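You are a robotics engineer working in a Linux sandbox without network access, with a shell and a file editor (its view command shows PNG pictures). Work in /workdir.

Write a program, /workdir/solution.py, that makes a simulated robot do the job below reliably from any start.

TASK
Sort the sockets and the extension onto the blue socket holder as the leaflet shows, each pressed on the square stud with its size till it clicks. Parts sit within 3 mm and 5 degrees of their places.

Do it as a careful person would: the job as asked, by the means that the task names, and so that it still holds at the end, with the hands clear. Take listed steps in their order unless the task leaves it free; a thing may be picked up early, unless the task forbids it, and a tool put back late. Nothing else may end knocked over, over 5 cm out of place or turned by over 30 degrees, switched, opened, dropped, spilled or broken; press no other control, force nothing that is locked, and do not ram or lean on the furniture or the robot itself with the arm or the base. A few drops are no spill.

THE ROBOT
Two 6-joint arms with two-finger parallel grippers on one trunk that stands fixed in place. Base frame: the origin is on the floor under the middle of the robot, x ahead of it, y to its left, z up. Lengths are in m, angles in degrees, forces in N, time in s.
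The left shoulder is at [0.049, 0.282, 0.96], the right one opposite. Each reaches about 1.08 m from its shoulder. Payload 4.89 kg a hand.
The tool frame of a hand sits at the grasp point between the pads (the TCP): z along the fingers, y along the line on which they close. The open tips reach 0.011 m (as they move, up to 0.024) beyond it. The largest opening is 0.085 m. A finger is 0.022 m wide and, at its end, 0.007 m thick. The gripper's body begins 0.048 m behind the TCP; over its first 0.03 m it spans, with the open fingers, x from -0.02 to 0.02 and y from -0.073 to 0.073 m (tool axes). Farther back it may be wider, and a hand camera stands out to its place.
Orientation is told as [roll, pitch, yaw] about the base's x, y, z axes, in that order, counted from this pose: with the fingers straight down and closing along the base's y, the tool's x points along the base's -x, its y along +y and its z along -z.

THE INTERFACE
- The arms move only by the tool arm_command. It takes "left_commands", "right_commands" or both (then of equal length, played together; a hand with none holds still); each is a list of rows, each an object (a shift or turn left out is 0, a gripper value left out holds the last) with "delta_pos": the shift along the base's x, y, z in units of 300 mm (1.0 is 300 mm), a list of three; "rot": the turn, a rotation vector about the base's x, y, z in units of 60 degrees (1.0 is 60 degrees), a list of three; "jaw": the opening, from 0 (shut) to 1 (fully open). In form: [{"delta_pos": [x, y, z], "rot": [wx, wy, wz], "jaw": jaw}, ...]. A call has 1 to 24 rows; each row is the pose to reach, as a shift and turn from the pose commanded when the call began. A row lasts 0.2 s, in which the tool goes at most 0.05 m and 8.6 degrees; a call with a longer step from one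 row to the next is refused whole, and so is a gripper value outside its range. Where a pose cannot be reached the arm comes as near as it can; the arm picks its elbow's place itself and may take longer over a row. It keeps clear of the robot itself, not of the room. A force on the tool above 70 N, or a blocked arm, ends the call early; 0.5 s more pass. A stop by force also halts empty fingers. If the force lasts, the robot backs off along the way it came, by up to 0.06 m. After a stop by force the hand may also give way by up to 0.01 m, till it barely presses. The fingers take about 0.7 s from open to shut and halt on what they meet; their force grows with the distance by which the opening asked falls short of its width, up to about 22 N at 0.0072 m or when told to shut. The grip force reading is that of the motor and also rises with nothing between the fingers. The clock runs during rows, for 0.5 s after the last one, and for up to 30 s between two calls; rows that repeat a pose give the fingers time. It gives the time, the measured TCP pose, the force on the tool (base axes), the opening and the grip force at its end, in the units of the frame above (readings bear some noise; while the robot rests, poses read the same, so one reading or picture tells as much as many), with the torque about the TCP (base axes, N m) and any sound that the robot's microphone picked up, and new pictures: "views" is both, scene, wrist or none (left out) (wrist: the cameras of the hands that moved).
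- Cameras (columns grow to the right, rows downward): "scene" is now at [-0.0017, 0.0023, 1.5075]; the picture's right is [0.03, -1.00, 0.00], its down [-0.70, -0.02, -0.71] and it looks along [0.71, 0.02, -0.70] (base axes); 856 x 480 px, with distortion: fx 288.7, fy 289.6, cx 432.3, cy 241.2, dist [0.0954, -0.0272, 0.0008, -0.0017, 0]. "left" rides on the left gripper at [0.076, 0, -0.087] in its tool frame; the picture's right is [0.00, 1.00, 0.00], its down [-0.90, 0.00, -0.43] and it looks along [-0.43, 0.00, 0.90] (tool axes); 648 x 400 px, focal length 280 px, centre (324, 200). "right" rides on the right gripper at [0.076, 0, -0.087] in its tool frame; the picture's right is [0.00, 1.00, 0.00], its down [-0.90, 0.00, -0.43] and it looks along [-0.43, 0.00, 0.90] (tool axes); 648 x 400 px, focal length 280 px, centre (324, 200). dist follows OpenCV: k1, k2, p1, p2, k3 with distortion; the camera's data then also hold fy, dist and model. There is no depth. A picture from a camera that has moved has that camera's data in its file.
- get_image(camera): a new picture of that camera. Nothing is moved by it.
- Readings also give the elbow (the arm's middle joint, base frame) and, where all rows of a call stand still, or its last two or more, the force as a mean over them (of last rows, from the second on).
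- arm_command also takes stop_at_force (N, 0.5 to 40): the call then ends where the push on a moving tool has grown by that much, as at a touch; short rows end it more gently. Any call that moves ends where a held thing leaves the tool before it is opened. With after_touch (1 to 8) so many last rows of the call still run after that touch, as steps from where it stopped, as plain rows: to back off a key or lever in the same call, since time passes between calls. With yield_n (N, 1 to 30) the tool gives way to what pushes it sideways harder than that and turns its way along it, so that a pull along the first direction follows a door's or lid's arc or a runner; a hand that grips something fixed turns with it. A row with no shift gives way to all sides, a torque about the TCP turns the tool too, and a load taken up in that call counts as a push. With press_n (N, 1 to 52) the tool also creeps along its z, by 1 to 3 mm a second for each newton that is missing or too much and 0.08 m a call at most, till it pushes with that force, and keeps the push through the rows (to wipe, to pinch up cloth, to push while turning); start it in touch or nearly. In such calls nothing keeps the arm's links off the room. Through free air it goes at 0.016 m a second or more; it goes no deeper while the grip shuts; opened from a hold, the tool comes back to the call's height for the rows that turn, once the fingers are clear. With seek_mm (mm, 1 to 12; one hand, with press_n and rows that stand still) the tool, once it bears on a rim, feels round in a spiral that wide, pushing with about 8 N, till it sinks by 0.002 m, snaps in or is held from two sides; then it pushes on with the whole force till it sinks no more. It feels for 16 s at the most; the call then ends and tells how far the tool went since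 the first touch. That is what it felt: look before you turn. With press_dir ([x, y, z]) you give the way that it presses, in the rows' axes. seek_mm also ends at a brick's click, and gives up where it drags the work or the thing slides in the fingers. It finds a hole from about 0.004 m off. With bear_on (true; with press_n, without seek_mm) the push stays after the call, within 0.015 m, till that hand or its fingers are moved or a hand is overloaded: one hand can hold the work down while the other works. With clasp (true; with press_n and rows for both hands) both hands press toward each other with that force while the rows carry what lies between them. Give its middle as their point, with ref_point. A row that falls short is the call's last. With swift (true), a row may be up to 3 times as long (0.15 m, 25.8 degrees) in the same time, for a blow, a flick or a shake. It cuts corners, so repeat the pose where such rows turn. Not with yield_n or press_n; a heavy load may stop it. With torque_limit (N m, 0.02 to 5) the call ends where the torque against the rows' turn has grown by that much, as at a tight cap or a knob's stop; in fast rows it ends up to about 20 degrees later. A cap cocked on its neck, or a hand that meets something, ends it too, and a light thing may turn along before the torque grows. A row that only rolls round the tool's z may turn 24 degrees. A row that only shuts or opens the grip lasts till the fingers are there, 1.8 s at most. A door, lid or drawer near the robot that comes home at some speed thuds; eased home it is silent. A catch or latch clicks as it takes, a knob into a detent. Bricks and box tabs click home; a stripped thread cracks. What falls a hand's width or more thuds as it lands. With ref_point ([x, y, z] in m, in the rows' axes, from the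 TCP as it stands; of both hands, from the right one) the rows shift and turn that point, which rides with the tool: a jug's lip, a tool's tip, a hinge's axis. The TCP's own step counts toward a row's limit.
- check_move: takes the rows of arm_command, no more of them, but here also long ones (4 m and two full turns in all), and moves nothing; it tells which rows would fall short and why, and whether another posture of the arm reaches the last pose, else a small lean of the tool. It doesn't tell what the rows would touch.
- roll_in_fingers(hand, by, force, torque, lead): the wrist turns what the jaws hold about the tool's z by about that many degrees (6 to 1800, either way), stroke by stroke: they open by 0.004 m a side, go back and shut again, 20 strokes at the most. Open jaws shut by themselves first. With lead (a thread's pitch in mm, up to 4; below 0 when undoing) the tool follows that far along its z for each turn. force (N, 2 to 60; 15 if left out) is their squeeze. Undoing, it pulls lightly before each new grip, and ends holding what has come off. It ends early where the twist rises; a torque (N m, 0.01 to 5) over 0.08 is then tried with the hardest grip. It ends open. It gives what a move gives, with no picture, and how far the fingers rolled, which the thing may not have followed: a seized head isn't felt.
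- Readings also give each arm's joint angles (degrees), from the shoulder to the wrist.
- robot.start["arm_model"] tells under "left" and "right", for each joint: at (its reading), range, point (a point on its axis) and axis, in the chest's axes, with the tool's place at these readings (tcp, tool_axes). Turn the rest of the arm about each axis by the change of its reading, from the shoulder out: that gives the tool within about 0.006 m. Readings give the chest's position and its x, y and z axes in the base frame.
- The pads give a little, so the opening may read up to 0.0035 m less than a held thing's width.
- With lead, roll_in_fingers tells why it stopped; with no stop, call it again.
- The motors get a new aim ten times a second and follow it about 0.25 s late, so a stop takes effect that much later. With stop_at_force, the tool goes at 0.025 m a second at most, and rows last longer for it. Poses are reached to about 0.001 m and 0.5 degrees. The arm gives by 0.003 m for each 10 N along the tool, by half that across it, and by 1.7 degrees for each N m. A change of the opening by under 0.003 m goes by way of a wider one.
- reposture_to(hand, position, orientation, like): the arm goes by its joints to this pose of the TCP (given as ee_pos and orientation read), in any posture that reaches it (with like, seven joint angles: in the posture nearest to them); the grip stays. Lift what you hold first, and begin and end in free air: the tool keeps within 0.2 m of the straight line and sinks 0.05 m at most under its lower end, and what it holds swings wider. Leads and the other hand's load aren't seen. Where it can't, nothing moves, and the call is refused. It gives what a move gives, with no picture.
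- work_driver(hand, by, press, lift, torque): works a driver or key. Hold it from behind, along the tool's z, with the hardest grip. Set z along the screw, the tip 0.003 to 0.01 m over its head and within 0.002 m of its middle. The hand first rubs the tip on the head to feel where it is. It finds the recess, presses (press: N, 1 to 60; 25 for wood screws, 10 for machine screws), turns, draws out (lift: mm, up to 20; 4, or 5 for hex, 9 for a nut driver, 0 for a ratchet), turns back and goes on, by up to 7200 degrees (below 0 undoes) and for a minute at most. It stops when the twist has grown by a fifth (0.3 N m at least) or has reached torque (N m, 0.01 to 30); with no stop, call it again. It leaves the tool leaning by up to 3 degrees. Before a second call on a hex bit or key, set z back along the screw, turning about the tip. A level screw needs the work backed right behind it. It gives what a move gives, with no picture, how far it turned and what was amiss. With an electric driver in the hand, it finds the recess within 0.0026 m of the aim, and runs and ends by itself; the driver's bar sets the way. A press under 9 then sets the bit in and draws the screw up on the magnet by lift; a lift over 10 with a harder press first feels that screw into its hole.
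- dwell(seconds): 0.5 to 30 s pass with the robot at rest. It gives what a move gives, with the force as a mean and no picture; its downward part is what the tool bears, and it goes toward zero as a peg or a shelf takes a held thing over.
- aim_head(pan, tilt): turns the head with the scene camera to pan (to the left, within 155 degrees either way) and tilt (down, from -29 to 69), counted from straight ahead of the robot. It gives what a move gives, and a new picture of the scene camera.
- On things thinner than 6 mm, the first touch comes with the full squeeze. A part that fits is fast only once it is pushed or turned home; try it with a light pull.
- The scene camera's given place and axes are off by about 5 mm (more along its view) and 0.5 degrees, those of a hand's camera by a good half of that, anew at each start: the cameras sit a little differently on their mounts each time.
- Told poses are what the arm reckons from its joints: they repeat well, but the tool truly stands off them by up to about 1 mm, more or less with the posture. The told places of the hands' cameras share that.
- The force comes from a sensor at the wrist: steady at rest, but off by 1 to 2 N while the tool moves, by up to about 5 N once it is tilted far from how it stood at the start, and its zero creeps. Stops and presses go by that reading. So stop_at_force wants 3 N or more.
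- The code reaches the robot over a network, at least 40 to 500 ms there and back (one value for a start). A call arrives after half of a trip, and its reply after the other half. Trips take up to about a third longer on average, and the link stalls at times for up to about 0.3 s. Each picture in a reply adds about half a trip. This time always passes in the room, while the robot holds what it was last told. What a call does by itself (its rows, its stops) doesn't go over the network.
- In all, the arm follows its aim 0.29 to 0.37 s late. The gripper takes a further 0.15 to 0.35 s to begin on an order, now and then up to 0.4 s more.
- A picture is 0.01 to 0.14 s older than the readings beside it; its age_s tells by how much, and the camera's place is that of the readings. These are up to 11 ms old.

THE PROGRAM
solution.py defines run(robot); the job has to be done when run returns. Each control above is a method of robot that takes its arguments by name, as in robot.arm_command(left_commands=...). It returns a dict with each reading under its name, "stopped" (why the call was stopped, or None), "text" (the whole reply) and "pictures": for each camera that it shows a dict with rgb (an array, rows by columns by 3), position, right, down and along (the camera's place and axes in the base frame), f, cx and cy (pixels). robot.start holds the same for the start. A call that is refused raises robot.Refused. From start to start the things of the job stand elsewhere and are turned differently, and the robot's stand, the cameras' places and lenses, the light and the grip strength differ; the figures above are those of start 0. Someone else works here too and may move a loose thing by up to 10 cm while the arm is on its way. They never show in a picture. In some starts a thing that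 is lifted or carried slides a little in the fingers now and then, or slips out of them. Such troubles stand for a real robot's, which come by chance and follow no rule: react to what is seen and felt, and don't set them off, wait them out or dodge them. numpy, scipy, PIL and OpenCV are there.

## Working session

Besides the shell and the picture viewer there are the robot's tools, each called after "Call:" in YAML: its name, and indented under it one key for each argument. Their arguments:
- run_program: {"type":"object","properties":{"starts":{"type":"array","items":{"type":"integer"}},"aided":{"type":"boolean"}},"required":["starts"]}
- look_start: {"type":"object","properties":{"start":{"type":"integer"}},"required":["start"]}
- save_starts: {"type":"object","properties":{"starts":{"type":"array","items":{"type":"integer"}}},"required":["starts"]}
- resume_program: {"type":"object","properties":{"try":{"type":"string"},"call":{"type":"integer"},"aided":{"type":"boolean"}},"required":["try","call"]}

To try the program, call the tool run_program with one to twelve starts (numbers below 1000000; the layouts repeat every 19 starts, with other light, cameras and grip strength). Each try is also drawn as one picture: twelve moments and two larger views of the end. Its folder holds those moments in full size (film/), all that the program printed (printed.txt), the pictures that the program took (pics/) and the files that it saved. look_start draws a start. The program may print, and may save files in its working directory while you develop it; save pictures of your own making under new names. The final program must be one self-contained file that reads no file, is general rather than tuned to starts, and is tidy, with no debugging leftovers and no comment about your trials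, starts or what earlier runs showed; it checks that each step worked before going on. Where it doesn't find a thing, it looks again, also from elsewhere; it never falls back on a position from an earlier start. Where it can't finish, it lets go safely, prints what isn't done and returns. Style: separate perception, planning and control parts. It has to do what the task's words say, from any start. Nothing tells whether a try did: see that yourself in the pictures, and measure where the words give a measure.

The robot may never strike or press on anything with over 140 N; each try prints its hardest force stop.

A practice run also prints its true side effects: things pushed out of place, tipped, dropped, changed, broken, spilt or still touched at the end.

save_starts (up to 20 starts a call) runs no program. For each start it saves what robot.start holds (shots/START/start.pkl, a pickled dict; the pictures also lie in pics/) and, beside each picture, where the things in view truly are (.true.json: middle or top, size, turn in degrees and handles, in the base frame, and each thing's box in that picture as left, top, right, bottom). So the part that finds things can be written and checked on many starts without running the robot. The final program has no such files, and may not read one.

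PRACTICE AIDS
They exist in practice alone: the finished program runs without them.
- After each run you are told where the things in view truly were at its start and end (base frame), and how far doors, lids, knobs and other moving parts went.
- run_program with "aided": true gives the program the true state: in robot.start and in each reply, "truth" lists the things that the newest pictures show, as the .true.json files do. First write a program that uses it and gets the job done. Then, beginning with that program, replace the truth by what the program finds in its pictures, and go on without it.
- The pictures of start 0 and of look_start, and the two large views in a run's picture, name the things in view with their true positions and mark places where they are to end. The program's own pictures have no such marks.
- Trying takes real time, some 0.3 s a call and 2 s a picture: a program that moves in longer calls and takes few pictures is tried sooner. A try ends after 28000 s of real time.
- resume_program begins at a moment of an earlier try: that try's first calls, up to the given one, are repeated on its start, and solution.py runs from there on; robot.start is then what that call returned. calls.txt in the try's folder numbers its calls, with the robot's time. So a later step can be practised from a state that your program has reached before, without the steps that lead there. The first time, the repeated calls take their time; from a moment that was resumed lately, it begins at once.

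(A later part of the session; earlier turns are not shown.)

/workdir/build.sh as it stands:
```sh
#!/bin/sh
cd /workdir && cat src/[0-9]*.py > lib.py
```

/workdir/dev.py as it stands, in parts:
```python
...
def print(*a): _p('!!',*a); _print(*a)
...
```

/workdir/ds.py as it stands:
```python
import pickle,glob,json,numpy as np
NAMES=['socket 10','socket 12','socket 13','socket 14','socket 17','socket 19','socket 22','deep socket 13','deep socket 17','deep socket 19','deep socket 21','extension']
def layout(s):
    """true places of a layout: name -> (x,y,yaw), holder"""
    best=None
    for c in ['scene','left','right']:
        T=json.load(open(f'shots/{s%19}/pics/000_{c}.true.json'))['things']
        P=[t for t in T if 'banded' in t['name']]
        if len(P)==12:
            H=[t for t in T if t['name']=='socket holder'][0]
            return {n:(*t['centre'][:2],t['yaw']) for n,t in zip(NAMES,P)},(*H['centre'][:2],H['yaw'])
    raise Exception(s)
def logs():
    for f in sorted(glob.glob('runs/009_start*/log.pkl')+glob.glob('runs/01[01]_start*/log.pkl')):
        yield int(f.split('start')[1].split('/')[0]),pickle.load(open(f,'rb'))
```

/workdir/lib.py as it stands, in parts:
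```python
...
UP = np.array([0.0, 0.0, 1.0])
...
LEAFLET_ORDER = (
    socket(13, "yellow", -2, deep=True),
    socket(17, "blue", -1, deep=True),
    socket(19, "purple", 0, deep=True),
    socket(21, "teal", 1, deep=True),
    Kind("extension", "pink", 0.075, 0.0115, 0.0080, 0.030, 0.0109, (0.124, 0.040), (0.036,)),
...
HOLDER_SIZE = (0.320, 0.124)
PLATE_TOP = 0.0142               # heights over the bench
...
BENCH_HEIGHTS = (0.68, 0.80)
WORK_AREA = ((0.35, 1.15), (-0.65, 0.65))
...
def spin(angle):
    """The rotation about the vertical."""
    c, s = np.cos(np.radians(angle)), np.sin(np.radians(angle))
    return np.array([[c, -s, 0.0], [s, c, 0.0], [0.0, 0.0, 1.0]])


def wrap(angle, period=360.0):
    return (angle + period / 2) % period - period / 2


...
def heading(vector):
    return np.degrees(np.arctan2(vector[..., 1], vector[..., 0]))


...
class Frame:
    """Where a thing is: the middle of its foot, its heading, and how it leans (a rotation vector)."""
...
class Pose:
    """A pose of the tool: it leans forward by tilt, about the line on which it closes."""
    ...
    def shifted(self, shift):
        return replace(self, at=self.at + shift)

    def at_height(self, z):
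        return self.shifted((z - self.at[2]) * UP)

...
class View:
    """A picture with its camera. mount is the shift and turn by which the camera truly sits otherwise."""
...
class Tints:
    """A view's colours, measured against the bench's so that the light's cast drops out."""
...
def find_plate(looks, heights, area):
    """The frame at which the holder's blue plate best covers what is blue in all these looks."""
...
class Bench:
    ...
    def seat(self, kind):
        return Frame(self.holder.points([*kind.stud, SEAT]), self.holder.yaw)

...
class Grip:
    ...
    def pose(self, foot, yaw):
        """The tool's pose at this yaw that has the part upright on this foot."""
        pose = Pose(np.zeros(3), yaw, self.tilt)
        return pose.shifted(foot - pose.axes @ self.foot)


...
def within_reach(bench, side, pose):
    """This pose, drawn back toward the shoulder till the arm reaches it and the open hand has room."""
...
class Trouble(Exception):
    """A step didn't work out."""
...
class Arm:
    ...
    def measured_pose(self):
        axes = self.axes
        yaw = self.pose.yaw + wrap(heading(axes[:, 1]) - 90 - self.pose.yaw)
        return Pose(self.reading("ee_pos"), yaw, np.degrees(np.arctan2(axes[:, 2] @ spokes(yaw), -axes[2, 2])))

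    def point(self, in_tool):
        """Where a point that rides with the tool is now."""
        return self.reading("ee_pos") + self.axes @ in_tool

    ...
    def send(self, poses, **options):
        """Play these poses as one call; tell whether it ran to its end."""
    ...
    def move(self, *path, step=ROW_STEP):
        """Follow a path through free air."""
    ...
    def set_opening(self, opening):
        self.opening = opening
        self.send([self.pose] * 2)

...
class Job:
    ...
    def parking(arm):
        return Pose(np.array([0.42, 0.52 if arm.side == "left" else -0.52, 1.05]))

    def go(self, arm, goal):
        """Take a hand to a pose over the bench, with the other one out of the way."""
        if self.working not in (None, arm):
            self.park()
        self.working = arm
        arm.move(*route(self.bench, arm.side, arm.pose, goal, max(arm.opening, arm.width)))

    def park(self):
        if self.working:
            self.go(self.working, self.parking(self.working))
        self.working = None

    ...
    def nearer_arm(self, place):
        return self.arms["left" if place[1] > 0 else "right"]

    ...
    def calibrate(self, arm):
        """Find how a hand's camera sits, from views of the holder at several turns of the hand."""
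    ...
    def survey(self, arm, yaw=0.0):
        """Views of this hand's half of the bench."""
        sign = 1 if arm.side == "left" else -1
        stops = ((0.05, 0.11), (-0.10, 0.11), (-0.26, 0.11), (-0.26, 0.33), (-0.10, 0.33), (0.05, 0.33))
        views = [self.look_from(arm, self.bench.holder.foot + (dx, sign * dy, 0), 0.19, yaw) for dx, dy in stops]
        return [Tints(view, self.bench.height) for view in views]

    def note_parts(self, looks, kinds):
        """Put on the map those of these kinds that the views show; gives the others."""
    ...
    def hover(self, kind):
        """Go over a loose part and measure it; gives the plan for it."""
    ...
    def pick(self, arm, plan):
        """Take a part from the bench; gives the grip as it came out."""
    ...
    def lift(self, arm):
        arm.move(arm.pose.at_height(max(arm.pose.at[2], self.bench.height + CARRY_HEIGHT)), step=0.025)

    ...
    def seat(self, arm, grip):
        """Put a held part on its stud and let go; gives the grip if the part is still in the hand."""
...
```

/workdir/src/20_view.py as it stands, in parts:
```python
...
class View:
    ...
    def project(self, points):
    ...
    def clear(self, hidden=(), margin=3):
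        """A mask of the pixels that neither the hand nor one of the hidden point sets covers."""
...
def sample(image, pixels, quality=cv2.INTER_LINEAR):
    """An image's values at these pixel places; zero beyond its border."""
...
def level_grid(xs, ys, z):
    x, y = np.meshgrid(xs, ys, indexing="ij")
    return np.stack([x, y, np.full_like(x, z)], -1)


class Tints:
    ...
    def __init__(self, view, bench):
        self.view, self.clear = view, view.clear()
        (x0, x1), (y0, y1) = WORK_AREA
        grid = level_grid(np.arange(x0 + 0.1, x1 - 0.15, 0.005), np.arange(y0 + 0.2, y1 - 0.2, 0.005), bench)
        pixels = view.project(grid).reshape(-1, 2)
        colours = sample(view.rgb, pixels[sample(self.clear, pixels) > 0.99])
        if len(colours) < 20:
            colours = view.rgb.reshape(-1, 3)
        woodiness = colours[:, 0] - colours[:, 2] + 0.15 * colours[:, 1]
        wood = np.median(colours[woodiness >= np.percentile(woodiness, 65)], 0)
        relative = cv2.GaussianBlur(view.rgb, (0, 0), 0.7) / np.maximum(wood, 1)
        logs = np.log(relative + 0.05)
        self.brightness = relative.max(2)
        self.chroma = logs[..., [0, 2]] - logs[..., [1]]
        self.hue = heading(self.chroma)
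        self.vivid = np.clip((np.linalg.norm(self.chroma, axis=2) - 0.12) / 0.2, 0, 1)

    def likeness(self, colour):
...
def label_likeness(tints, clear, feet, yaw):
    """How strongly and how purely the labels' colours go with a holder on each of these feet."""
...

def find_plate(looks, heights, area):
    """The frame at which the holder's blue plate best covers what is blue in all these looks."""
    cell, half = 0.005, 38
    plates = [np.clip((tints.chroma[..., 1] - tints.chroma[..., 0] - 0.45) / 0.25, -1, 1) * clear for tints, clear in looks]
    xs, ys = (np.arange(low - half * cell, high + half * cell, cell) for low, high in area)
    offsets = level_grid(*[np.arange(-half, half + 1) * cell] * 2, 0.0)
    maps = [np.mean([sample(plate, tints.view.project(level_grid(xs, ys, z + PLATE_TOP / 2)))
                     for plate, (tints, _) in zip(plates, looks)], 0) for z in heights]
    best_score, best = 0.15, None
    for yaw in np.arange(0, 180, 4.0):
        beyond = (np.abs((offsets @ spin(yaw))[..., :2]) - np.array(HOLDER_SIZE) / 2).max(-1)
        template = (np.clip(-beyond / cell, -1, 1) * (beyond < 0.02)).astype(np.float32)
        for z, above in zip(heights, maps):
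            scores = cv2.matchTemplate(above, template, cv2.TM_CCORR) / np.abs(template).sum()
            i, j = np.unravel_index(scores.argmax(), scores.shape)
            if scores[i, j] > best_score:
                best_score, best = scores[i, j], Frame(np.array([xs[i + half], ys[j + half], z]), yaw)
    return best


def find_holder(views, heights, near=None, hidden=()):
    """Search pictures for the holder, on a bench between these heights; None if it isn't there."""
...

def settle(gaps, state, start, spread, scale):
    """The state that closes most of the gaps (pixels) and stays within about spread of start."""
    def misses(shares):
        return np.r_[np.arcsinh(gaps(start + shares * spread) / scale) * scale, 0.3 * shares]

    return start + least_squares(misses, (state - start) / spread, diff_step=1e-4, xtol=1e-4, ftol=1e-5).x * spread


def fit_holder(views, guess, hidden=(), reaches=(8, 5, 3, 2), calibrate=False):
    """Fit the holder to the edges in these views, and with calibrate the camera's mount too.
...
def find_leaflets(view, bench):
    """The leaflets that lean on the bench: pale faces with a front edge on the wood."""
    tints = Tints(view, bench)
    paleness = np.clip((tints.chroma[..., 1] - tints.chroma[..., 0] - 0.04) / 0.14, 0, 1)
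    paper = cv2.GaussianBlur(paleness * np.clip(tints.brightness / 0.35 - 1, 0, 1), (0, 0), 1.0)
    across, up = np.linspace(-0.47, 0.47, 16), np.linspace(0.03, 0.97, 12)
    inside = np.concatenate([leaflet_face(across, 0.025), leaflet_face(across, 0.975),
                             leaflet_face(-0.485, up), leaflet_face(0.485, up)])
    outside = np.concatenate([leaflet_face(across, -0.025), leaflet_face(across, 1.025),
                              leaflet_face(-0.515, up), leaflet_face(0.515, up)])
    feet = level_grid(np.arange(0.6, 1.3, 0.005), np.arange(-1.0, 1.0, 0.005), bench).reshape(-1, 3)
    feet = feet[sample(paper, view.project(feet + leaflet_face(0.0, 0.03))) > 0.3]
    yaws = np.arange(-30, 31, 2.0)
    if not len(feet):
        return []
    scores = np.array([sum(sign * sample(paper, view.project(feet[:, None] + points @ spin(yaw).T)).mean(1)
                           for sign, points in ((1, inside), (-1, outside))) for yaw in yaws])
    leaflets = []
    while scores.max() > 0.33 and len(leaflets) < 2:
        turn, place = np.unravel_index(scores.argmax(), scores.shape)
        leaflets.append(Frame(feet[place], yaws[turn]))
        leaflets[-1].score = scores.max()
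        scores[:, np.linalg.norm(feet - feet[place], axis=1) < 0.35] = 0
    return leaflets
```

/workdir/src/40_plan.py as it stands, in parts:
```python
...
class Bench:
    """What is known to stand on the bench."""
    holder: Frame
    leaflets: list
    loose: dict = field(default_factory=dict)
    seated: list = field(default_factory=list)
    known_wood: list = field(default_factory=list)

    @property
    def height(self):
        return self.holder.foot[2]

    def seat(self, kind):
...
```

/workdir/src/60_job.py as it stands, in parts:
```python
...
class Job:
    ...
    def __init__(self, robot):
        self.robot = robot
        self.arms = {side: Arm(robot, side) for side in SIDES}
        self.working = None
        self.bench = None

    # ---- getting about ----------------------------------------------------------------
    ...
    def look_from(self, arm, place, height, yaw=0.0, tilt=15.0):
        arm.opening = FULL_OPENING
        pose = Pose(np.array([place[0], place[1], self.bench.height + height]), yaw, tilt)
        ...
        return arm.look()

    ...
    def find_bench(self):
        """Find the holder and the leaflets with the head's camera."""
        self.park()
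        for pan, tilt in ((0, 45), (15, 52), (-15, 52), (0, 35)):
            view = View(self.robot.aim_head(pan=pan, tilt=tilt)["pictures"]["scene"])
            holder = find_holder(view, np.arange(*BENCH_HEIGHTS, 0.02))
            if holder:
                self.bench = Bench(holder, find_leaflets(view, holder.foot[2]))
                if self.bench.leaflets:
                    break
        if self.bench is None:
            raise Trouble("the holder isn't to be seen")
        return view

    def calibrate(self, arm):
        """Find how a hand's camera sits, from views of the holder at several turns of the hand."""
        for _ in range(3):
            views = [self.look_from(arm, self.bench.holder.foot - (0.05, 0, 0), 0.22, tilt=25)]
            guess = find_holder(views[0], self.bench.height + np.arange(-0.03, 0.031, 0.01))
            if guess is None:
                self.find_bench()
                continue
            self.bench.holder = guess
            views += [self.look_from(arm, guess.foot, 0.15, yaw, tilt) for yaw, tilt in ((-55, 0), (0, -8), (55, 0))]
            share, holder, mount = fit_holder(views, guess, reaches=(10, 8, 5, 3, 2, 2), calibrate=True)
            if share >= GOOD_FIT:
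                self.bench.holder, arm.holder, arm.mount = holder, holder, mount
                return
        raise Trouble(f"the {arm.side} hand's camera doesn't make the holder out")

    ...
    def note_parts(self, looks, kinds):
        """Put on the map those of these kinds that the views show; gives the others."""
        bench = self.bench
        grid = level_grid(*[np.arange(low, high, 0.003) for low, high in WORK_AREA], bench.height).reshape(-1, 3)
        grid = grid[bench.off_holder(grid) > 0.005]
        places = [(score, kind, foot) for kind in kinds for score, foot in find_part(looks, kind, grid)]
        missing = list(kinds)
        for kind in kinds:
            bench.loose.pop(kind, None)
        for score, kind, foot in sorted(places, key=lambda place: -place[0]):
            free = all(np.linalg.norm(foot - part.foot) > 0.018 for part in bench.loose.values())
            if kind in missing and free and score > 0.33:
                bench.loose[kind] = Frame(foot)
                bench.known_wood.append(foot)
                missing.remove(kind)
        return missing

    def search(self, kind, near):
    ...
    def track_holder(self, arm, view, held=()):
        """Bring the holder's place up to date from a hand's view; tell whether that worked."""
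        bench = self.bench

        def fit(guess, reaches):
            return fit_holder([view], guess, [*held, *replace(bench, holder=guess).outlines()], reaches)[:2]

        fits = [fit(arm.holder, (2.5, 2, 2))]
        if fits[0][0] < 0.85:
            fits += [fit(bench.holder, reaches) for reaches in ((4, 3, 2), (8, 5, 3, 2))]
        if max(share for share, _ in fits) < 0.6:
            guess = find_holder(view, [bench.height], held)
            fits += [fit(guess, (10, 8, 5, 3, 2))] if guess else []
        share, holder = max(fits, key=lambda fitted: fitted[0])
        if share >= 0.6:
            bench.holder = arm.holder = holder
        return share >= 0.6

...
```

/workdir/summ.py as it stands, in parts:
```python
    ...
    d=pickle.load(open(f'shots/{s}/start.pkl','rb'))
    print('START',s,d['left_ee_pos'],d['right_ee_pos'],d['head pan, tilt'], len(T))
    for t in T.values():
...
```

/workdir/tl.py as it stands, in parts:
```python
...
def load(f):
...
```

View /workdir/pics/a.png

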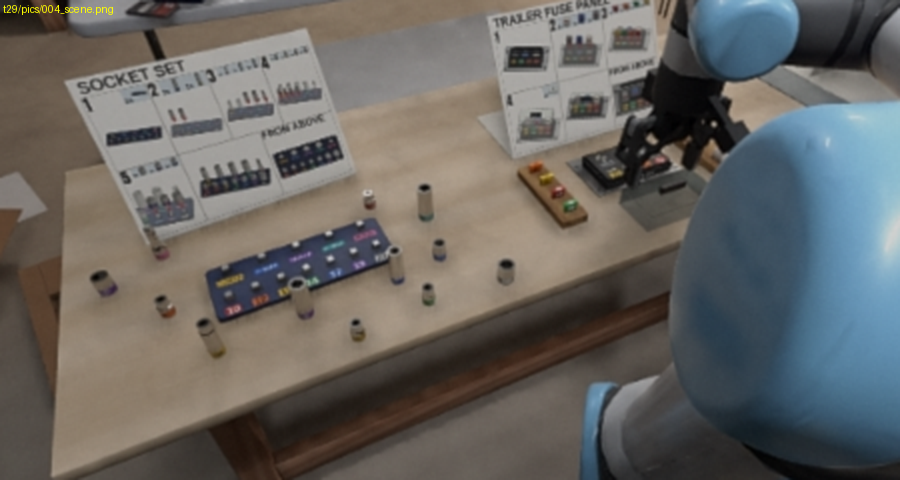

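```bash
cd /workdir && python3 - <<'E'
def sub(f,a,b):
    s=open(f).read(); assert s.count(a)==1,(f,a,s.count(a)); open(f,'w').write(s.replace(a,b))
def between(f,a,b,new):
    s=open(f).read(); i=s.index(a); j=s.index(b,i); open(f,'w').write(s[:i]+new+s[j:])
sub('src/20_view.py','''    plates = [np.clip((tints.chroma[..., 1] - tints.chroma[..., 0] - 0.45) / 0.25, -1, 1) * clear for tints, clear in looks]
''','''    plates = [clear * np.clip(4 * np.minimum(tints.coolness - 0.45, 1.3 - tints.brightness), -1, 1) for tints, clear in looks]
''')
sub('src/20_view.py','''        self.hue = heading(self.chroma)
''','''        self.hue = heading(self.chroma)
        self.coolness = self.chroma[..., 1] - self.chroma[..., 0]
''')
sub('src/20_view.py','(tints.chroma[..., 1] - tints.chroma[..., 0] - 0.04)','(tints.coolness - 0.04)')
J='src/60_job.py'
sub(J,'holder = find_holder(view, np.arange(*BENCH_HEIGHTS, 0.02))','holder = find_holder([view], BENCH_HEIGHTS)')
between(J,'        for _ in range(3):\n            views = [self.look_from(arm, self.bench.holder.foot - (0.05','        raise Trouble(f"the {arm.side} hand','''        bench = self.bench
        for back in (0.06, 0.12, 0.0, 0.06):
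            views = [self.look_from(arm, bench.holder.foot - (back, 0, 0), 0.24, tilt=8)]
            guess = find_holder(views, BENCH_HEIGHTS, bench.holder.foot)
            if guess is None:
                self.find_bench()
                continue
            bench.holder = guess
            views += [self.look_from(arm, guess.foot, 0.15, yaw, tilt) for yaw, tilt in ((-55, 0), (0, -8), (55, 0))]
            guess = find_holder(views, guess.foot[2] + np.array([-0.015, 0.015]), guess.foot) or guess
            share, holder, mount = fit_holder(views, guess, reaches=(10, 8, 5, 3, 2, 2), calibrate=True)
            if share >= 0.75:
                bench.holder, arm.holder, arm.mount = holder, holder, mount
                return
''')
sub(J,'''                self.bench = Bench(holder, find_leaflets(view, holder.foot[2]))
                if self.bench.leaflets:
                    break
        if self.bench is None:
''','''                self.bench.holder, self.bench.leaflets = holder, find_leaflets(view, holder.foot[2])
                if self.bench.leaflets:
                    break
        if self.bench.holder is None:
''')
sub(J,'        self.bench = None\n','        self.bench = Bench()\n')
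sub('src/40_plan.py','''    holder: Frame
    leaflets: list
''','''    holder: Frame = None
    leaflets: list = field(default_factory=list)
''')
sub(J,'find_holder(view, [bench.height], held)','find_holder([view], [bench.height] * 2, bench.holder.foot, held)')
E
./build.sh; python3 t13.py | cut -c1-110 | awk 'NR%2==1 || /29/'
```

```text
19   47   -5  -19  0.0 0.96 |    1   -1    0  0.0 0.99 |    2   -0    0  0.0 0.97 3 t 1.1 0.8 0.6
21   21   -7  -29  0.0 0.97 |    1    3    0  0.0 0.99 |   -1    0   -4  0.0 0.97 3 t 0.5 0.4 0.6
23    5    9   -4  1.0 0.98 |    1   -1    0  0.0 0.99 |    1    1    0  0.0 0.99 3 t 0.4 0.4 0.5
25   11    8  -19  1.0 0.98 |   -1    0    4  0.0 0.99 |   -2   -1    4 -1.0 0.98 3 t 1.0 0.6 0.6
27    9   10    1  0.0 0.98 |    3   -1    0  0.0 0.99 |   -0    1    4  0.0 0.98 3 t 0.5 0.5 0.9
29 head failed (array([0.04, 0.01]), 0.33)
29    0    0    0 87.0 0.33 |    1    0   -4 -1.0 0.98 |    0    3    0  0.0 0.98 3 t 0.5 0.4 0.6
30   13    1  -26  1.0 0.98 |   -2   -1    0  0.0 0.99 |   -1    1    0  1.0 0.97 3 t 0.5 0.4 0.6
32    9    1  -23  0.0 0.98 |    0    1    0  0.0 0.98 |    0    1    0  0.0 0.98 4 t 0.5 0.4 0.7
34   13   -6  -11  0.0 0.98 |    8    2   -7  0.0 0.98 |    8    2   -7  0.0 0.98 1 t 0.5 0.4 0.4
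35   21    4  -29  1.0 0.98 |   -0   -4    0  0.0 0.97 |   -2   -2    4  1.0 0.98 4 t 0.5 0.4 0.7
36   12   -3  -23  1.0 0.98 |    2   -3   -4  0.0 0.99 |    1   -3   -4  1.0 0.97 4 t 0.5 0.4 0.7
38   25    7  -19  1.0 0.98 |  139  -33  -41 -6.0 0.65 |  139  -33  -41 -6.0 0.65 1 t 0.6 0.4 0.4
```

```bash
cd /workdir && cat > t14.py <<'E'
from lib import *
import tl
ims=[]
for f,o in (('runs/010_start29/pics/004_scene.png',None),('runs/014_start38/pics/007_left.png',.085)):
    v=View(tl.load(f),opening=o); t=Tints(v,.74)
    a=np.clip(4*(t.coolness-.45),-1,1)*t.clear; b=np.clip(4*(1.3-t.brightness),-1,1)
    im=np.hstack([cv2.resize(x,(428,240)) for x in (v.rgb,np.dstack([a*127+127]*3),np.dstack([b*127+127]*3))]); ims.append(im)
    print(find_plate([(t,t.clear)],[.68,.71,.74,.77,.8],WORK_AREA))
cv2.imwrite('pics/a.png',np.vstack(ims)[...,::-1])
E
python3 t14.py
```

```text
Frame(foot=array([ 0.35, -0.65,  0.8 ]), yaw=np.float64(136.0), lean=array([0., 0., 0.]))
Frame(foot=array([0.825, 0.115, 0.74 ]), yaw=np.float64(172.0), lean=array([0., 0., 0.]))[ WARN:0@1.317] global loadsave.cpp:1063 imwrite_ Unsupported depth image for selected encoder is fallbacked to CV_8U.
```

View /workdir/pics/a.png

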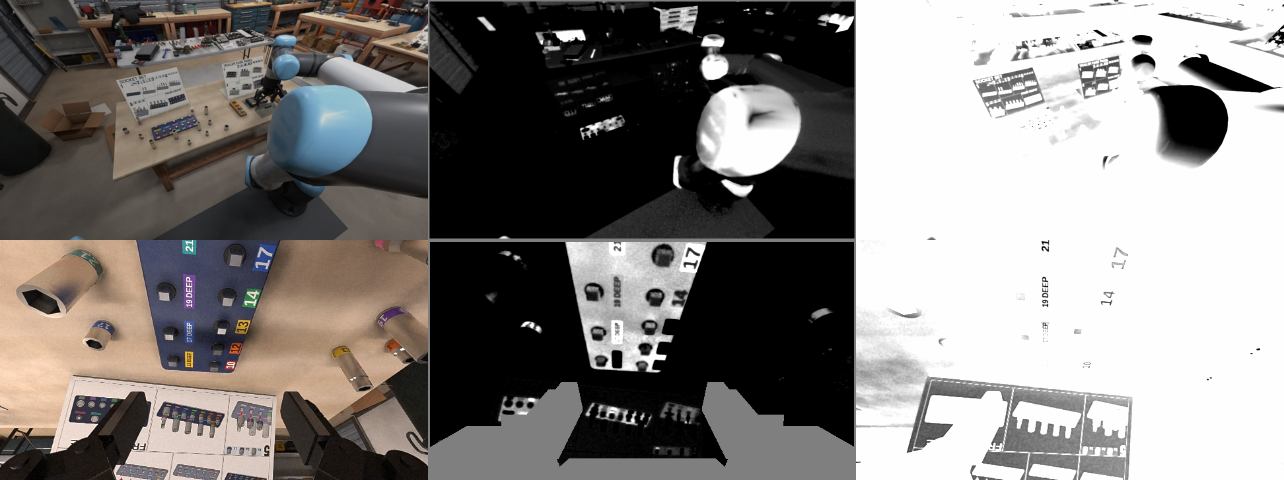

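```bash
cd /workdir && python3 - <<'E'
def between(f,a,b,new):
    s=open(f).read(); i=s.index(a); j=s.index(b,i); open(f,'w').write(s[:i]+new+s[j:])
between('src/20_view.py','def find_plate','def settle(','''def find_plates(looks, heights, area):
    """The few frames at which the holder's plate best covers what is blue in all these looks."""
    cell, half = 0.005, 38
    plates = [clear * np.clip(4 * (tints.coolness - 0.4), -1, 1) for tints, clear in looks]
    xs, ys = (np.arange(low - half * cell, high + half * cell, cell) for low, high in area)
    offsets = level_grid(*[np.arange(-half, half + 1) * cell] * 2, 0.0)
    maps = [np.mean([sample(plate, tints.view.project(level_grid(xs, ys, z + PLATE_TOP / 2)))
                     for plate, (tints, _) in zip(plates, looks)], 0) for z in heights]
    feet = level_grid(xs[half:-half], ys[half:-half], 0.0)
    best, yaws = np.zeros(feet.shape[:2]), np.zeros(feet.shape[:2])
    for yaw in np.arange(0, 180, 4.0):
        beyond = (np.abs((offsets @ spin(yaw))[..., :2]) - np.array(HOLDER_SIZE) / 2).max(-1)
        template = (np.clip(-beyond / cell, -2, 1) * (beyond < 0.02)).astype(np.float32)
        for z, above in zip(heights, maps):
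            scores = cv2.matchTemplate(above, template, cv2.TM_CCORR) / np.abs(template).sum()
            better = scores > best
            best[better], yaws[better], feet[better, 2] = scores[better], yaw, z
    frames = []
    while len(frames) < 4 and best.max() > 0.15:
        place = np.unravel_index(best.argmax(), best.shape)
        frames.append(Frame(feet[place], yaws[place]))
        best[np.linalg.norm(feet[..., :2] - feet[place][:2], axis=2) < 0.07] = 0
    return frames


def find_holder(views, heights, near=None, hidden=()):
    """Search pictures for the holder, on a bench between these heights; None if it isn't there."""
    def improved(holder, spans, turns):
        shifts = np.stack(np.meshgrid(*spans), -1).reshape(-1, 3) @ spin(holder.yaw).T
        sight = views[0].position - holder.foot
        feet = holder.foot + shifts + shifts[:, 2:] * (sight / sight[2] - UP)
        scores = np.mean([[label_likeness(*look, feet, holder.yaw + turn) for turn in turns] for look in looks], 0)
        turn, place = np.unravel_index(scores[:, 0].argmax(), scores[:, 0].shape)
        return scores[turn, :, place], Frame(feet[place], wrap(holder.yaw + turns[turn]))

    looks = [(Tints(view, np.mean(heights)), view.clear(hidden)) for view in views]
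    area = WORK_AREA if near is None else [(middle - 0.14, middle + 0.14) for middle in near[:2]]
    ways = []
    for plate in find_plates(looks, np.linspace(*heights, 1 + int(np.ceil(np.ptp(heights) / 0.03))), area):
        rises = np.unique(np.clip(np.arange(-0.045, 0.046, 0.015) + plate.foot[2], *heights)) - plate.foot[2]
        spans = (np.arange(-0.048, 0.049, 0.008), np.arange(-0.012, 0.013, 0.006), rises)
        ways += [improved(Frame(plate.foot, plate.yaw + turn), spans, (-2, 2)) for turn in (0, 180)]
    if not ways:
        return None
    _, holder = max(ways, key=lambda way: way[0].prod() * np.sign(way[0][0]))
    steps = np.arange(-0.004, 0.005, 0.002)
    for _ in range(2):
        (_, purity), holder = improved(holder, (steps, steps, 2 * steps * (np.ptp(heights) > 0)), (-1, 0, 1))
    find_holder.info=(np.round([w[0][0] for w in ways],2),round(float(purity),2))
    return holder if purity > 0.8 else None


''')
E
./build.sh; python3 t13.py | cut -c1-110
```

```text
19   26   -9   -1  0.0 0.97 |    1   -2    0  0.0 0.98 |   -0    0    4 -1.0 0.98 3 t 0.6 0.5 0.6
20   21    0  -23  0.0 0.98 |   -1    1    0  0.0 0.98 |   -1   -2    0  0.0 0.97 3 t 0.4 0.3 0.6
21   21   -7  -29  0.0 0.97 |    1    3    0  0.0 0.99 |   -1    0   -4  0.0 0.97 3 t 0.4 0.4 0.7
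22   10    7   -7  0.0 0.98 |    1   -1   -3 -1.0 0.99 |    0   -0    0 -1.0 0.99 3 t 0.6 0.4 0.6
23    5    9   -4  1.0 0.98 |    1   -2    0  0.0 0.98 |    1    1    0  0.0 0.99 3 t 0.5 0.5 0.7
24    2   -2   -7  1.0 0.96 |    1   -0    1  0.0 0.98 |    2   -0    4  0.0 0.98 3 t 0.7 0.6 0.9
25    8    8  -15  1.0 0.98 |   -1    0    4 -1.0 0.98 |   -2   -1    4  0.0 0.98 3 t 0.7 0.3 0.6
26   11    7    8 -1.0 0.97 |    2   -2   -4  1.0 0.99 |    1   -3    0  0.0 0.98 3 t 0.7 0.5 0.9
27   10   10    1  1.0 0.98 |    3   -2    0  0.0 0.99 |    1    1    4  0.0 0.98 3 t 0.6 0.5 0.9
28    5   -5    0  0.0 0.98 |   -2   -3   -7 -1.0 0.98 |   -1   -1   -4  0.0 0.99 3 t 0.7 0.5 0.9
29   15   -2    1  0.0 0.98 |    1    1   -4 -1.0 0.98 |   -0    3    0  0.0 0.98 3 t 0.7 0.5 0.9
30   16    2  -29  1.0 0.98 |   -1   -1    0  0.0 0.99 |   -1   -0    0  0.0 0.99 3 t 0.7 0.5 0.9
31    3    7   -8  0.0 0.98 |    2   -2    0  0.0 0.98 |    2   -0    4  0.0 0.98 3 t 0.7 0.5 0.9
32   18    4  -31  1.0 0.98 |    0    0    0  0.0 0.99 |    1    1    0  0.0 0.98 4 t 0.6 0.5 1.0
33   14    6    1  1.0 0.98 |    3    1    0  1.0 0.99 |    2    1    0  1.0 0.97 4 t 0.6 0.5 1.0
34   20   -5  -19  0.0 0.98 |    9    3   -8  0.0 0.98 |    9    3   -8  0.0 0.98 1 t 0.6 0.5 0.5
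35   16    6  -22  1.0 0.98 |   -1   -5    0  1.0 0.98 |   -1   -4    0  2.0 0.96 4 t 0.6 0.5 1.1
36    8   -4  -19  1.0 0.98 |    1   -4   -4  0.0 0.99 |    1   -4   -4  1.0 0.97 4 t 0.6 0.5 1.0
37    1    2    7  1.0 0.98 |   -0   -1    4  1.0 0.99 |    2   -1    0  1.0 0.98 4 t 0.6 0.5 1.0
38   15    5  -11  1.0 0.98 |    1   -1    4  1.0 0.97 |    1   -1    4  1.0 0.97 1 t 0.6 0.5 0.5
39   17    9  -11  1.0 0.98 |   -4   -1    4  0.0 0.98 |   -4   -1    4  0.0 0.98 1 t 0.6 0.5 0.5
```

```bash
cd /workdir && cat > x_drop.py <<'E'

import pickle
def run(robot):
    job=Job(robot); rng=np.random.default_rng(int(robot.start['left_ee_pos'][0]*1e4))
    log={'views':[],'drops':[]}
    def keep(tag,arm,view):
        p=dict(arm.reply['pictures'][arm.side]); p['rgb']=cv2.imencode('.png',np.asarray(p['rgb']))[1]
        log['views'].append((tag,arm.side,p,arm.mount.copy(),arm.width,arm.reply.get('truth'),arm.holder))
    try:
        for arm in job.arms.values(): arm.move(arm.pose.at_height(max(arm.pose.at[2],1.05)),job.parking(arm))
        head=job.find_bench(); looks=[]
        for arm in job.arms.values():
            job.calibrate(arm); job.bench.leaflets=find_leaflets(head,job.bench.height) or job.bench.leaflets
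            looks+=job.survey(arm)
        print('missing',job.note_parts(looks,LEAFLET_ORDER)); b=job.bench
        log['before']={k.name:p.foot for k,p in b.loose.items()}; log['leaflets']=[(l.foot,l.yaw) for l in b.leaflets]
        order=sorted(b.loose,key=lambda k:b.loose[k].foot[1]); onholder=rng.choice(len(order),3,replace=False)
        for i,kind in enumerate(order):
            try:
                plan=job.hover(kind); arm=job.arms[plan.side]; grip=job.pick(arm,plan); foot=b.loose.pop(kind).foot; job.lift(arm)
                goal=replace(arm.pose,tilt=rng.uniform(10,40),yaw=rng.uniform(-70,70))
                if i in onholder:
                    goal=Pose(b.seat(kind).foot,goal.yaw,rng.uniform(0,10)).at_height(arm.pose.at[2]-rng.uniform(0,.04))
                else: goal=goal.shifted((.04*(foot[0]<.55)-.04*(foot[0]>.85),0,-rng.uniform(0,.05)))
                job.go(arm,within_reach(b,arm.side,goal))
                arm.set_opening(grip.width+.02); log['drops'].append((kind.name,arm.point(grip.foot))); job.lift(arm)
            except Trouble as t:
                print(kind.name,t); arm=job.working; arm.opening=.06; arm.pose=arm.measured_pose(); arm.send([arm.pose]); job.lift(arm)
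        job.park()
        T=robot.aim_head(pan=0,tilt=45)['truth']; log['truth']=T
        T=T if isinstance(T,list) else T['things']
        P=[t for t in T if 'banded' in t['name']]
        print(len(P),[t.get('tilt',0) for t in P])
        for arm in job.arms.values():
            sign=1 if arm.side=='left' else -1
            for dx,dy in ((0.05, 0.11), (-0.10, 0.11), (-0.26, 0.11), (-0.26, 0.33), (-0.10, 0.33), (0.05, 0.33)):
                keep('survey',arm,job.look_from(arm,b.holder.foot+(dx,sign*dy,0),.19))
            for n,t in enumerate(P):
                if job.nearer_arm(t['centre']) is arm and t.get('tilt',0)+1000*(t['centre'][2]>.78)>3:
                    at=np.array(t['centre'])+rng.normal(0,.004,3)
                    for yaw,tilt in ((-65,0),(0,8),(65,0)):
                        keep(tuple(t['centre']),arm,job.look_from(arm,at,.135,yaw,tilt))
        job.park()
    finally:
        log['views']=[(*v[:-1],(v[-1].foot,v[-1].yaw)) for v in log['views']]
        pickle.dump(log,open('drop.pkl','wb'))
E
./build.sh; cat lib.py x_drop.py > solution.py; python3 -c "import solution"; df -h . | tail -1
```

```text
/dev/vda        252G  2.3G   79G   3% /
```

Call:
run_program:
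  starts: [32,34,35,38]
  aided: true

```text
start 32: the program ran to its end; ended at 623 s after 294 calls; force stops 0; side effects: sk short socket was dropped, not set down; sk short socket was dropped, not set down; sk short socket was dropped, not set down; sk short socket was dropped, not set down; picture: runs/015_start32/film.png
truly, at the start (base frame, m): socket holder middle [0.804, 0.186, 0.753], turned -92.0 degrees; banded short socket middle [0.612, 0.077, 0.759], turned -19.0 degrees; banded short socket middle [0.673, 0.135, 0.759], turned 92.0 degrees; banded short socket middle [0.765, -0.031, 0.759], turned 157.0 degrees; banded short socket middle [0.627, 0.247, 0.759], turned 176.0 degrees; banded short socket middle [0.767, -0.176, 0.759], turned 73.0 degrees; banded short socket middle [0.609, 0.145, 0.759], turned 48.0 degrees; banded short socket middle [0.752, -0.257, 0.759], turned -119.0 degrees; banded deep socket middle [0.605, 0.423, 0.778], turned 139.0 degrees; banded deep socket middle [0.827, -0.143, 0.778], turned -40.0 degrees; banded deep socket middle [0.692, 0.385, 0.778], turned 8.0 degrees; banded deep socket middle [0.762, -0.1, 0.778], turned 63.0 degrees; banded short extension middle [0.627, 0.371, 0.777], turned -131.0 degrees; maxi fuse middle [0.666, -0.38, 0.765], turned -90.0 degrees; maxi fuse middle [0.712, -0.38, 0.765], turned -90.0 degrees; maxi fuse middle [0.758, -0.38, 0.765], turned -90.0 degrees
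truly, at the end (base frame, m): socket holder middle [0.804, 0.186, 0.753], turned -92.0 degrees; banded short socket middle [0.818, 0.323, 0.766], turned -87.0 degrees; banded short socket middle [0.665, 0.147, 0.752], turned 47.0 degrees; banded short socket middle [0.75, -0.027, 0.752], turned 82.0 degrees; banded short socket middle [0.626, 0.247, 0.759], turned 176.0 degrees; banded short socket middle [0.832, -0.17, 0.752], turned -112.0 degrees; banded short socket middle [0.633, 0.215, 0.754], turned -44.0 degrees; banded short socket middle [0.816, 0.049, 0.77], turned -130.0 degrees; banded deep socket middle [0.647, 0.447, 0.752], turned 119.0 degrees; banded deep socket middle [0.822, -0.107, 0.753], turned 16.0 degrees; banded deep socket middle [0.703, 0.263, 0.754], turned -69.0 degrees; banded deep socket middle [0.815, -0.143, 0.775], turned -69.0 degrees; banded short extension middle [0.606, 0.403, 0.75], turned 91.0 degrees; clear panel lid middle [0.612, -0.58, 0.77], turned -90.0 degrees; maxi fuse middle [0.666, -0.38, 0.765], turned -90.0 degrees; maxi fuse middle [0.712, -0.38, 0.765], turned -90.0 degrees
missing []
socket 14 the fingers met something on their way down
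12 [90, 90, 90, 0, 90, 90, 90, 90, 90, 90, 55, 96]

start 34: the program ran to its end; ended at 614 s after 298 calls; force stops 0; side effects: sk short socket was dropped, not set down; sk deep socket was dropped, not set down; sk short socket was dropped, not set down; sk short socket was dropped, not set down; sk deep socket was dropped, not set down; sk short socket was dropped, not set down; picture: runs/015_start34/film.png
truly, at the start (base frame, m): socket holder middle [0.666, 0.009, 0.753], turned -175.0 degrees; banded short socket middle [0.537, -0.146, 0.759], turned 11.0 degrees; banded short socket middle [0.725, 0.275, 0.759], turned -12.0 degrees; banded short socket middle [0.694, 0.118, 0.759], turned 98.0 degrees; banded short socket middle [0.528, 0.228, 0.759], turned -177.0 degrees; banded short socket middle [0.713, -0.258, 0.759], turned 147.0 degrees; banded short socket middle [0.635, 0.172, 0.759], turned -44.0 degrees; banded short socket middle [0.699, -0.113, 0.759], turned 116.0 degrees; banded deep socket middle [0.712, 0.351, 0.778], turned -40.0 degrees; banded deep socket middle [0.801, -0.133, 0.778], turned 29.0 degrees; banded deep socket middle [0.767, 0.495, 0.778], turned -8.0 degrees; banded deep socket middle [0.748, 0.201, 0.778], turned -78.0 degrees; banded short extension middle [0.777, 0.147, 0.777], turned -166.0 degrees; maxi fuse middle [0.616, -0.38, 0.765], turned -90.0 degrees; maxi fuse middle [0.662, -0.38, 0.765], turned -90.0 degrees; maxi fuse middle [0.708, -0.38, 0.765], turned -90.0 degrees
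truly, at the end (base frame, m): socket holder middle [0.666, 0.009, 0.753], turned -175.0 degrees; banded short socket middle [0.844, 0.016, 0.756], turned 79.0 degrees; banded short socket middle [0.721, 0.276, 0.759], turned -14.0 degrees; banded short socket middle [0.669, 0.148, 0.759], turned 22.0 degrees; banded short socket middle [0.688, 0.127, 0.752], turned -21.0 degrees; banded short socket middle [0.729, -0.33, 0.752], turned 65.0 degrees; banded short socket middle [0.605, 0.108, 0.754], turned 72.0 degrees; banded short socket middle [0.838, -0.143, 0.756], turned -32.0 degrees; banded deep socket middle [0.698, 0.347, 0.752], turned -97.0 degrees; banded deep socket middle [0.777, -0.044, 0.766], turned -124.0 degrees; banded deep socket middle [0.744, 0.397, 0.754], turned 123.0 degrees; banded deep socket middle [0.752, 0.286, 0.755], turned 162.0 degrees; banded short extension middle [0.758, 0.152, 0.75], turned -46.0 degrees; clear panel lid middle [0.562, -0.58, 0.77], turned -90.0 degrees; maxi fuse middle [0.616, -0.38, 0.765], turned -90.0 degrees; maxi fuse middle [0.662, -0.38, 0.765], turned -90.0 degrees
missing []
socket 12 the fingers met something on their way down
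12 [122, 0, 180, 90, 90, 90, 90, 90, 91, 90, 90, 96]

start 35: the program ran to its end; ended at 657 s after 300 calls; force stops 0; side effects: sk short extension on the floor; sk deep socket was dropped, not set down; sk short socket was dropped, not set down; sk short socket was dropped, not set down; sk short socket was dropped, not set down; sk short socket was dropped, not set down; picture: runs/015_start35/film.png
truly, at the start (base frame, m): socket holder middle [0.673, -0.078, 0.753], turned 66.0 degrees; banded short socket middle [0.737, -0.294, 0.759], turned -14.0 degrees; banded short socket middle [0.459, -0.009, 0.759], turned -149.0 degrees; banded short socket middle [0.75, -0.393, 0.759], turned 110.0 degrees; banded short socket middle [0.642, 0.138, 0.759], turned 1.0 degrees; banded short socket middle [0.478, -0.246, 0.759], turned 32.0 degrees; banded short socket middle [0.483, 0.042, 0.759], turned 144.0 degrees; banded short socket middle [0.477, -0.387, 0.759], turned 3.0 degrees; banded deep socket middle [0.829, 0.269, 0.778], turned -25.0 degrees; banded deep socket middle [0.532, -0.457, 0.778], turned 2.0 degrees; banded deep socket middle [0.719, 0.156, 0.778], turned 157.0 degrees; banded deep socket middle [0.618, -0.341, 0.778], turned 148.0 degrees; banded short extension middle [0.594, 0.301, 0.777], turned 89.0 degrees; maxi fuse middle [0.612, -0.58, 0.765], turned -90.0 degrees; maxi fuse middle [0.566, -0.58, 0.765], turned -90.0 degrees; maxi fuse middle [0.658, -0.58, 0.765], turned -90.0 degrees
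truly, at the end (base frame, m): socket holder middle [0.673, -0.079, 0.753], turned 66.0 degrees; banded short socket middle [0.828, -0.181, 0.752], turned 6.0 degrees; banded short socket middle [0.462, -0.083, 0.752], turned -25.0 degrees; banded short socket middle [0.76, -0.34, 0.752], turned 148.0 degrees; banded short socket middle [0.63, 0.127, 0.752], turned 107.0 degrees; banded short socket middle [0.539, -0.229, 0.759], turned 67.0 degrees; banded short socket middle [0.547, -0.031, 0.754], turned 3.0 degrees; banded short socket middle [0.76, 0.028, 0.779], turned -25.0 degrees; banded deep socket middle [0.81, 0.262, 0.752], turned -72.0 degrees; banded deep socket middle [0.654, -0.146, 0.767], turned 77.0 degrees; banded deep socket middle [0.683, 0.182, 0.754], turned 36.0 degrees; banded deep socket middle [0.635, -0.254, 0.755], turned 65.0 degrees; banded short extension middle [0.425, 0.981, 0.01], turned -146.0 degrees; maxi fuse middle [0.566, -0.58, 0.765], turned -90.0 degrees; maxi fuse middle [0.612, -0.58, 0.765], turned -90.0 degrees; maxi fuse middle [0.658, -0.58, 0.765], turned -90.0 degrees
missing []
12 [90, 90, 90, 90, 0, 90, 39, 90, 90, 90, 90, 96]

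start 38: the program ran to its end; ended at 545 s after 266 calls; force stops 0; side effects: sk short socket on the floor; sk short socket was dropped, not set down; sk deep socket was dropped, not set down; sk short extension was dropped, not set down; picture: runs/015_start38/film.png
truly, at the start (base frame, m): socket holder middle [0.81, 0.116, 0.753], turned 174.0 degrees; banded short socket middle [0.74, -0.195, 0.759], turned -131.0 degrees; banded short socket middle [0.903, 0.399, 0.759], turned 26.0 degrees; banded short socket middle [0.769, -0.113, 0.759], turned 163.0 degrees; banded short socket middle [0.666, 0.29, 0.759], turned -152.0 degrees; banded short socket middle [0.87, -0.023, 0.759], turned -122.0 degrees; banded short socket middle [0.694, 0.338, 0.759], turned -178.0 degrees; banded short socket middle [0.759, -0.306, 0.759], turned 89.0 degrees; banded deep socket middle [0.922, 0.326, 0.778], turned 28.0 degrees; banded deep socket middle [0.812, -0.279, 0.778], turned 81.0 degrees; banded deep socket middle [0.849, 0.352, 0.778], turned -108.0 degrees; banded deep socket middle [0.783, -0.001, 0.778], turned -19.0 degrees; banded short extension middle [0.753, 0.282, 0.777], turned 82.0 degrees; maxi fuse middle [0.766, -0.43, 0.765], turned -90.0 degrees; maxi fuse middle [0.812, -0.43, 0.765], turned -90.0 degrees
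truly, at the end (base frame, m): socket holder middle [0.81, 0.117, 0.753], turned 174.0 degrees; banded short socket middle [0.739, -0.193, 0.759], turned -130.0 degrees; banded short socket middle [0.876, 0.297, 0.752], turned 61.0 degrees; banded short socket middle [0.929, -0.166, 0.752], turned -63.0 degrees; banded short socket middle [0.29, 0.871, 0.012], turned 24.0 degrees; banded short socket middle [0.822, -0.108, 0.759], turned -122.0 degrees; banded short socket middle [0.693, 0.338, 0.759], turned -178.0 degrees; banded short socket middle [0.709, 0.308, 0.756], turned -82.0 degrees; banded deep socket middle [0.855, 0.207, 0.751], turned 44.0 degrees; banded deep socket middle [0.722, -0.236, 0.753], turned 127.0 degrees; banded deep socket middle [0.796, 0.353, 0.754], turned -114.0 degrees; banded deep socket middle [0.92, -0.113, 0.755], turned -62.0 degrees; banded short extension middle [0.726, 0.287, 0.75], turned 106.0 degrees; clear panel lid middle [0.712, -0.63, 0.77], turned -90.0 degrees
missing []
socket 10 the fingers met something on their way down
socket 17 it isn't between the fingers
socket 19 the fingers met something on their way down
11 [0, 90, 90, 0, 0, 90, 90, 90, 90, 90, 96]
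```

```bash
cd /workdir && cat > dd.py <<'E'
from lib import *
import pickle
from ds import NAMES
K={k.name:k for k in LEAFLET_ORDER}
def drops(run):
    log=pickle.load(open(f'runs/{run}/drop.pkl','rb'))
    T=log['truth']; T=T if isinstance(T,list) else T['things']
    P=[t for t in T if 'banded' in t['name']]; names=list(NAMES)
    if len(P)==11: names.remove('socket 14')
    V=[]
    for tag,side,p,m,w,tr,h in log['views']:
        p['rgb']=cv2.imdecode(p['rgb'],1); V.append((tag,side,View(p,m,w),Frame(*h)))
    return log,dict(zip(names,P)),V
RUNS=['015_start32','015_start34','015_start35','015_start38']
E
python3 - <<'E'
from dd import *
ims=[]
for run in RUNS[:2]:
    log,P,V=drops(run)
    for n,t in P.items():
        vs=[v for tag,s,v,h in V if tag==tuple(t['centre'])]
        for v in vs:
            c=v.project(np.array(t['centre'])); im=cv2.getRectSubPix(v.rgb,(140,130),tuple(c.astype(float)))[::-1,::-1].astype(np.uint8).copy()
            cv2.putText(im,n.replace('socket','').replace('deep ','d')+' %d'%t.get('tilt',0),(2,12),0,.4,(0,0,255)); ims.append(im)
while len(ims)%9: ims.append(ims[0]*0)
cv2.imwrite('pics/a.png',np.vstack([np.hstack(ims[i:i+9]) for i in range(0,len(ims),9)])[...,::-1])
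E
```

```text
(no output)
```

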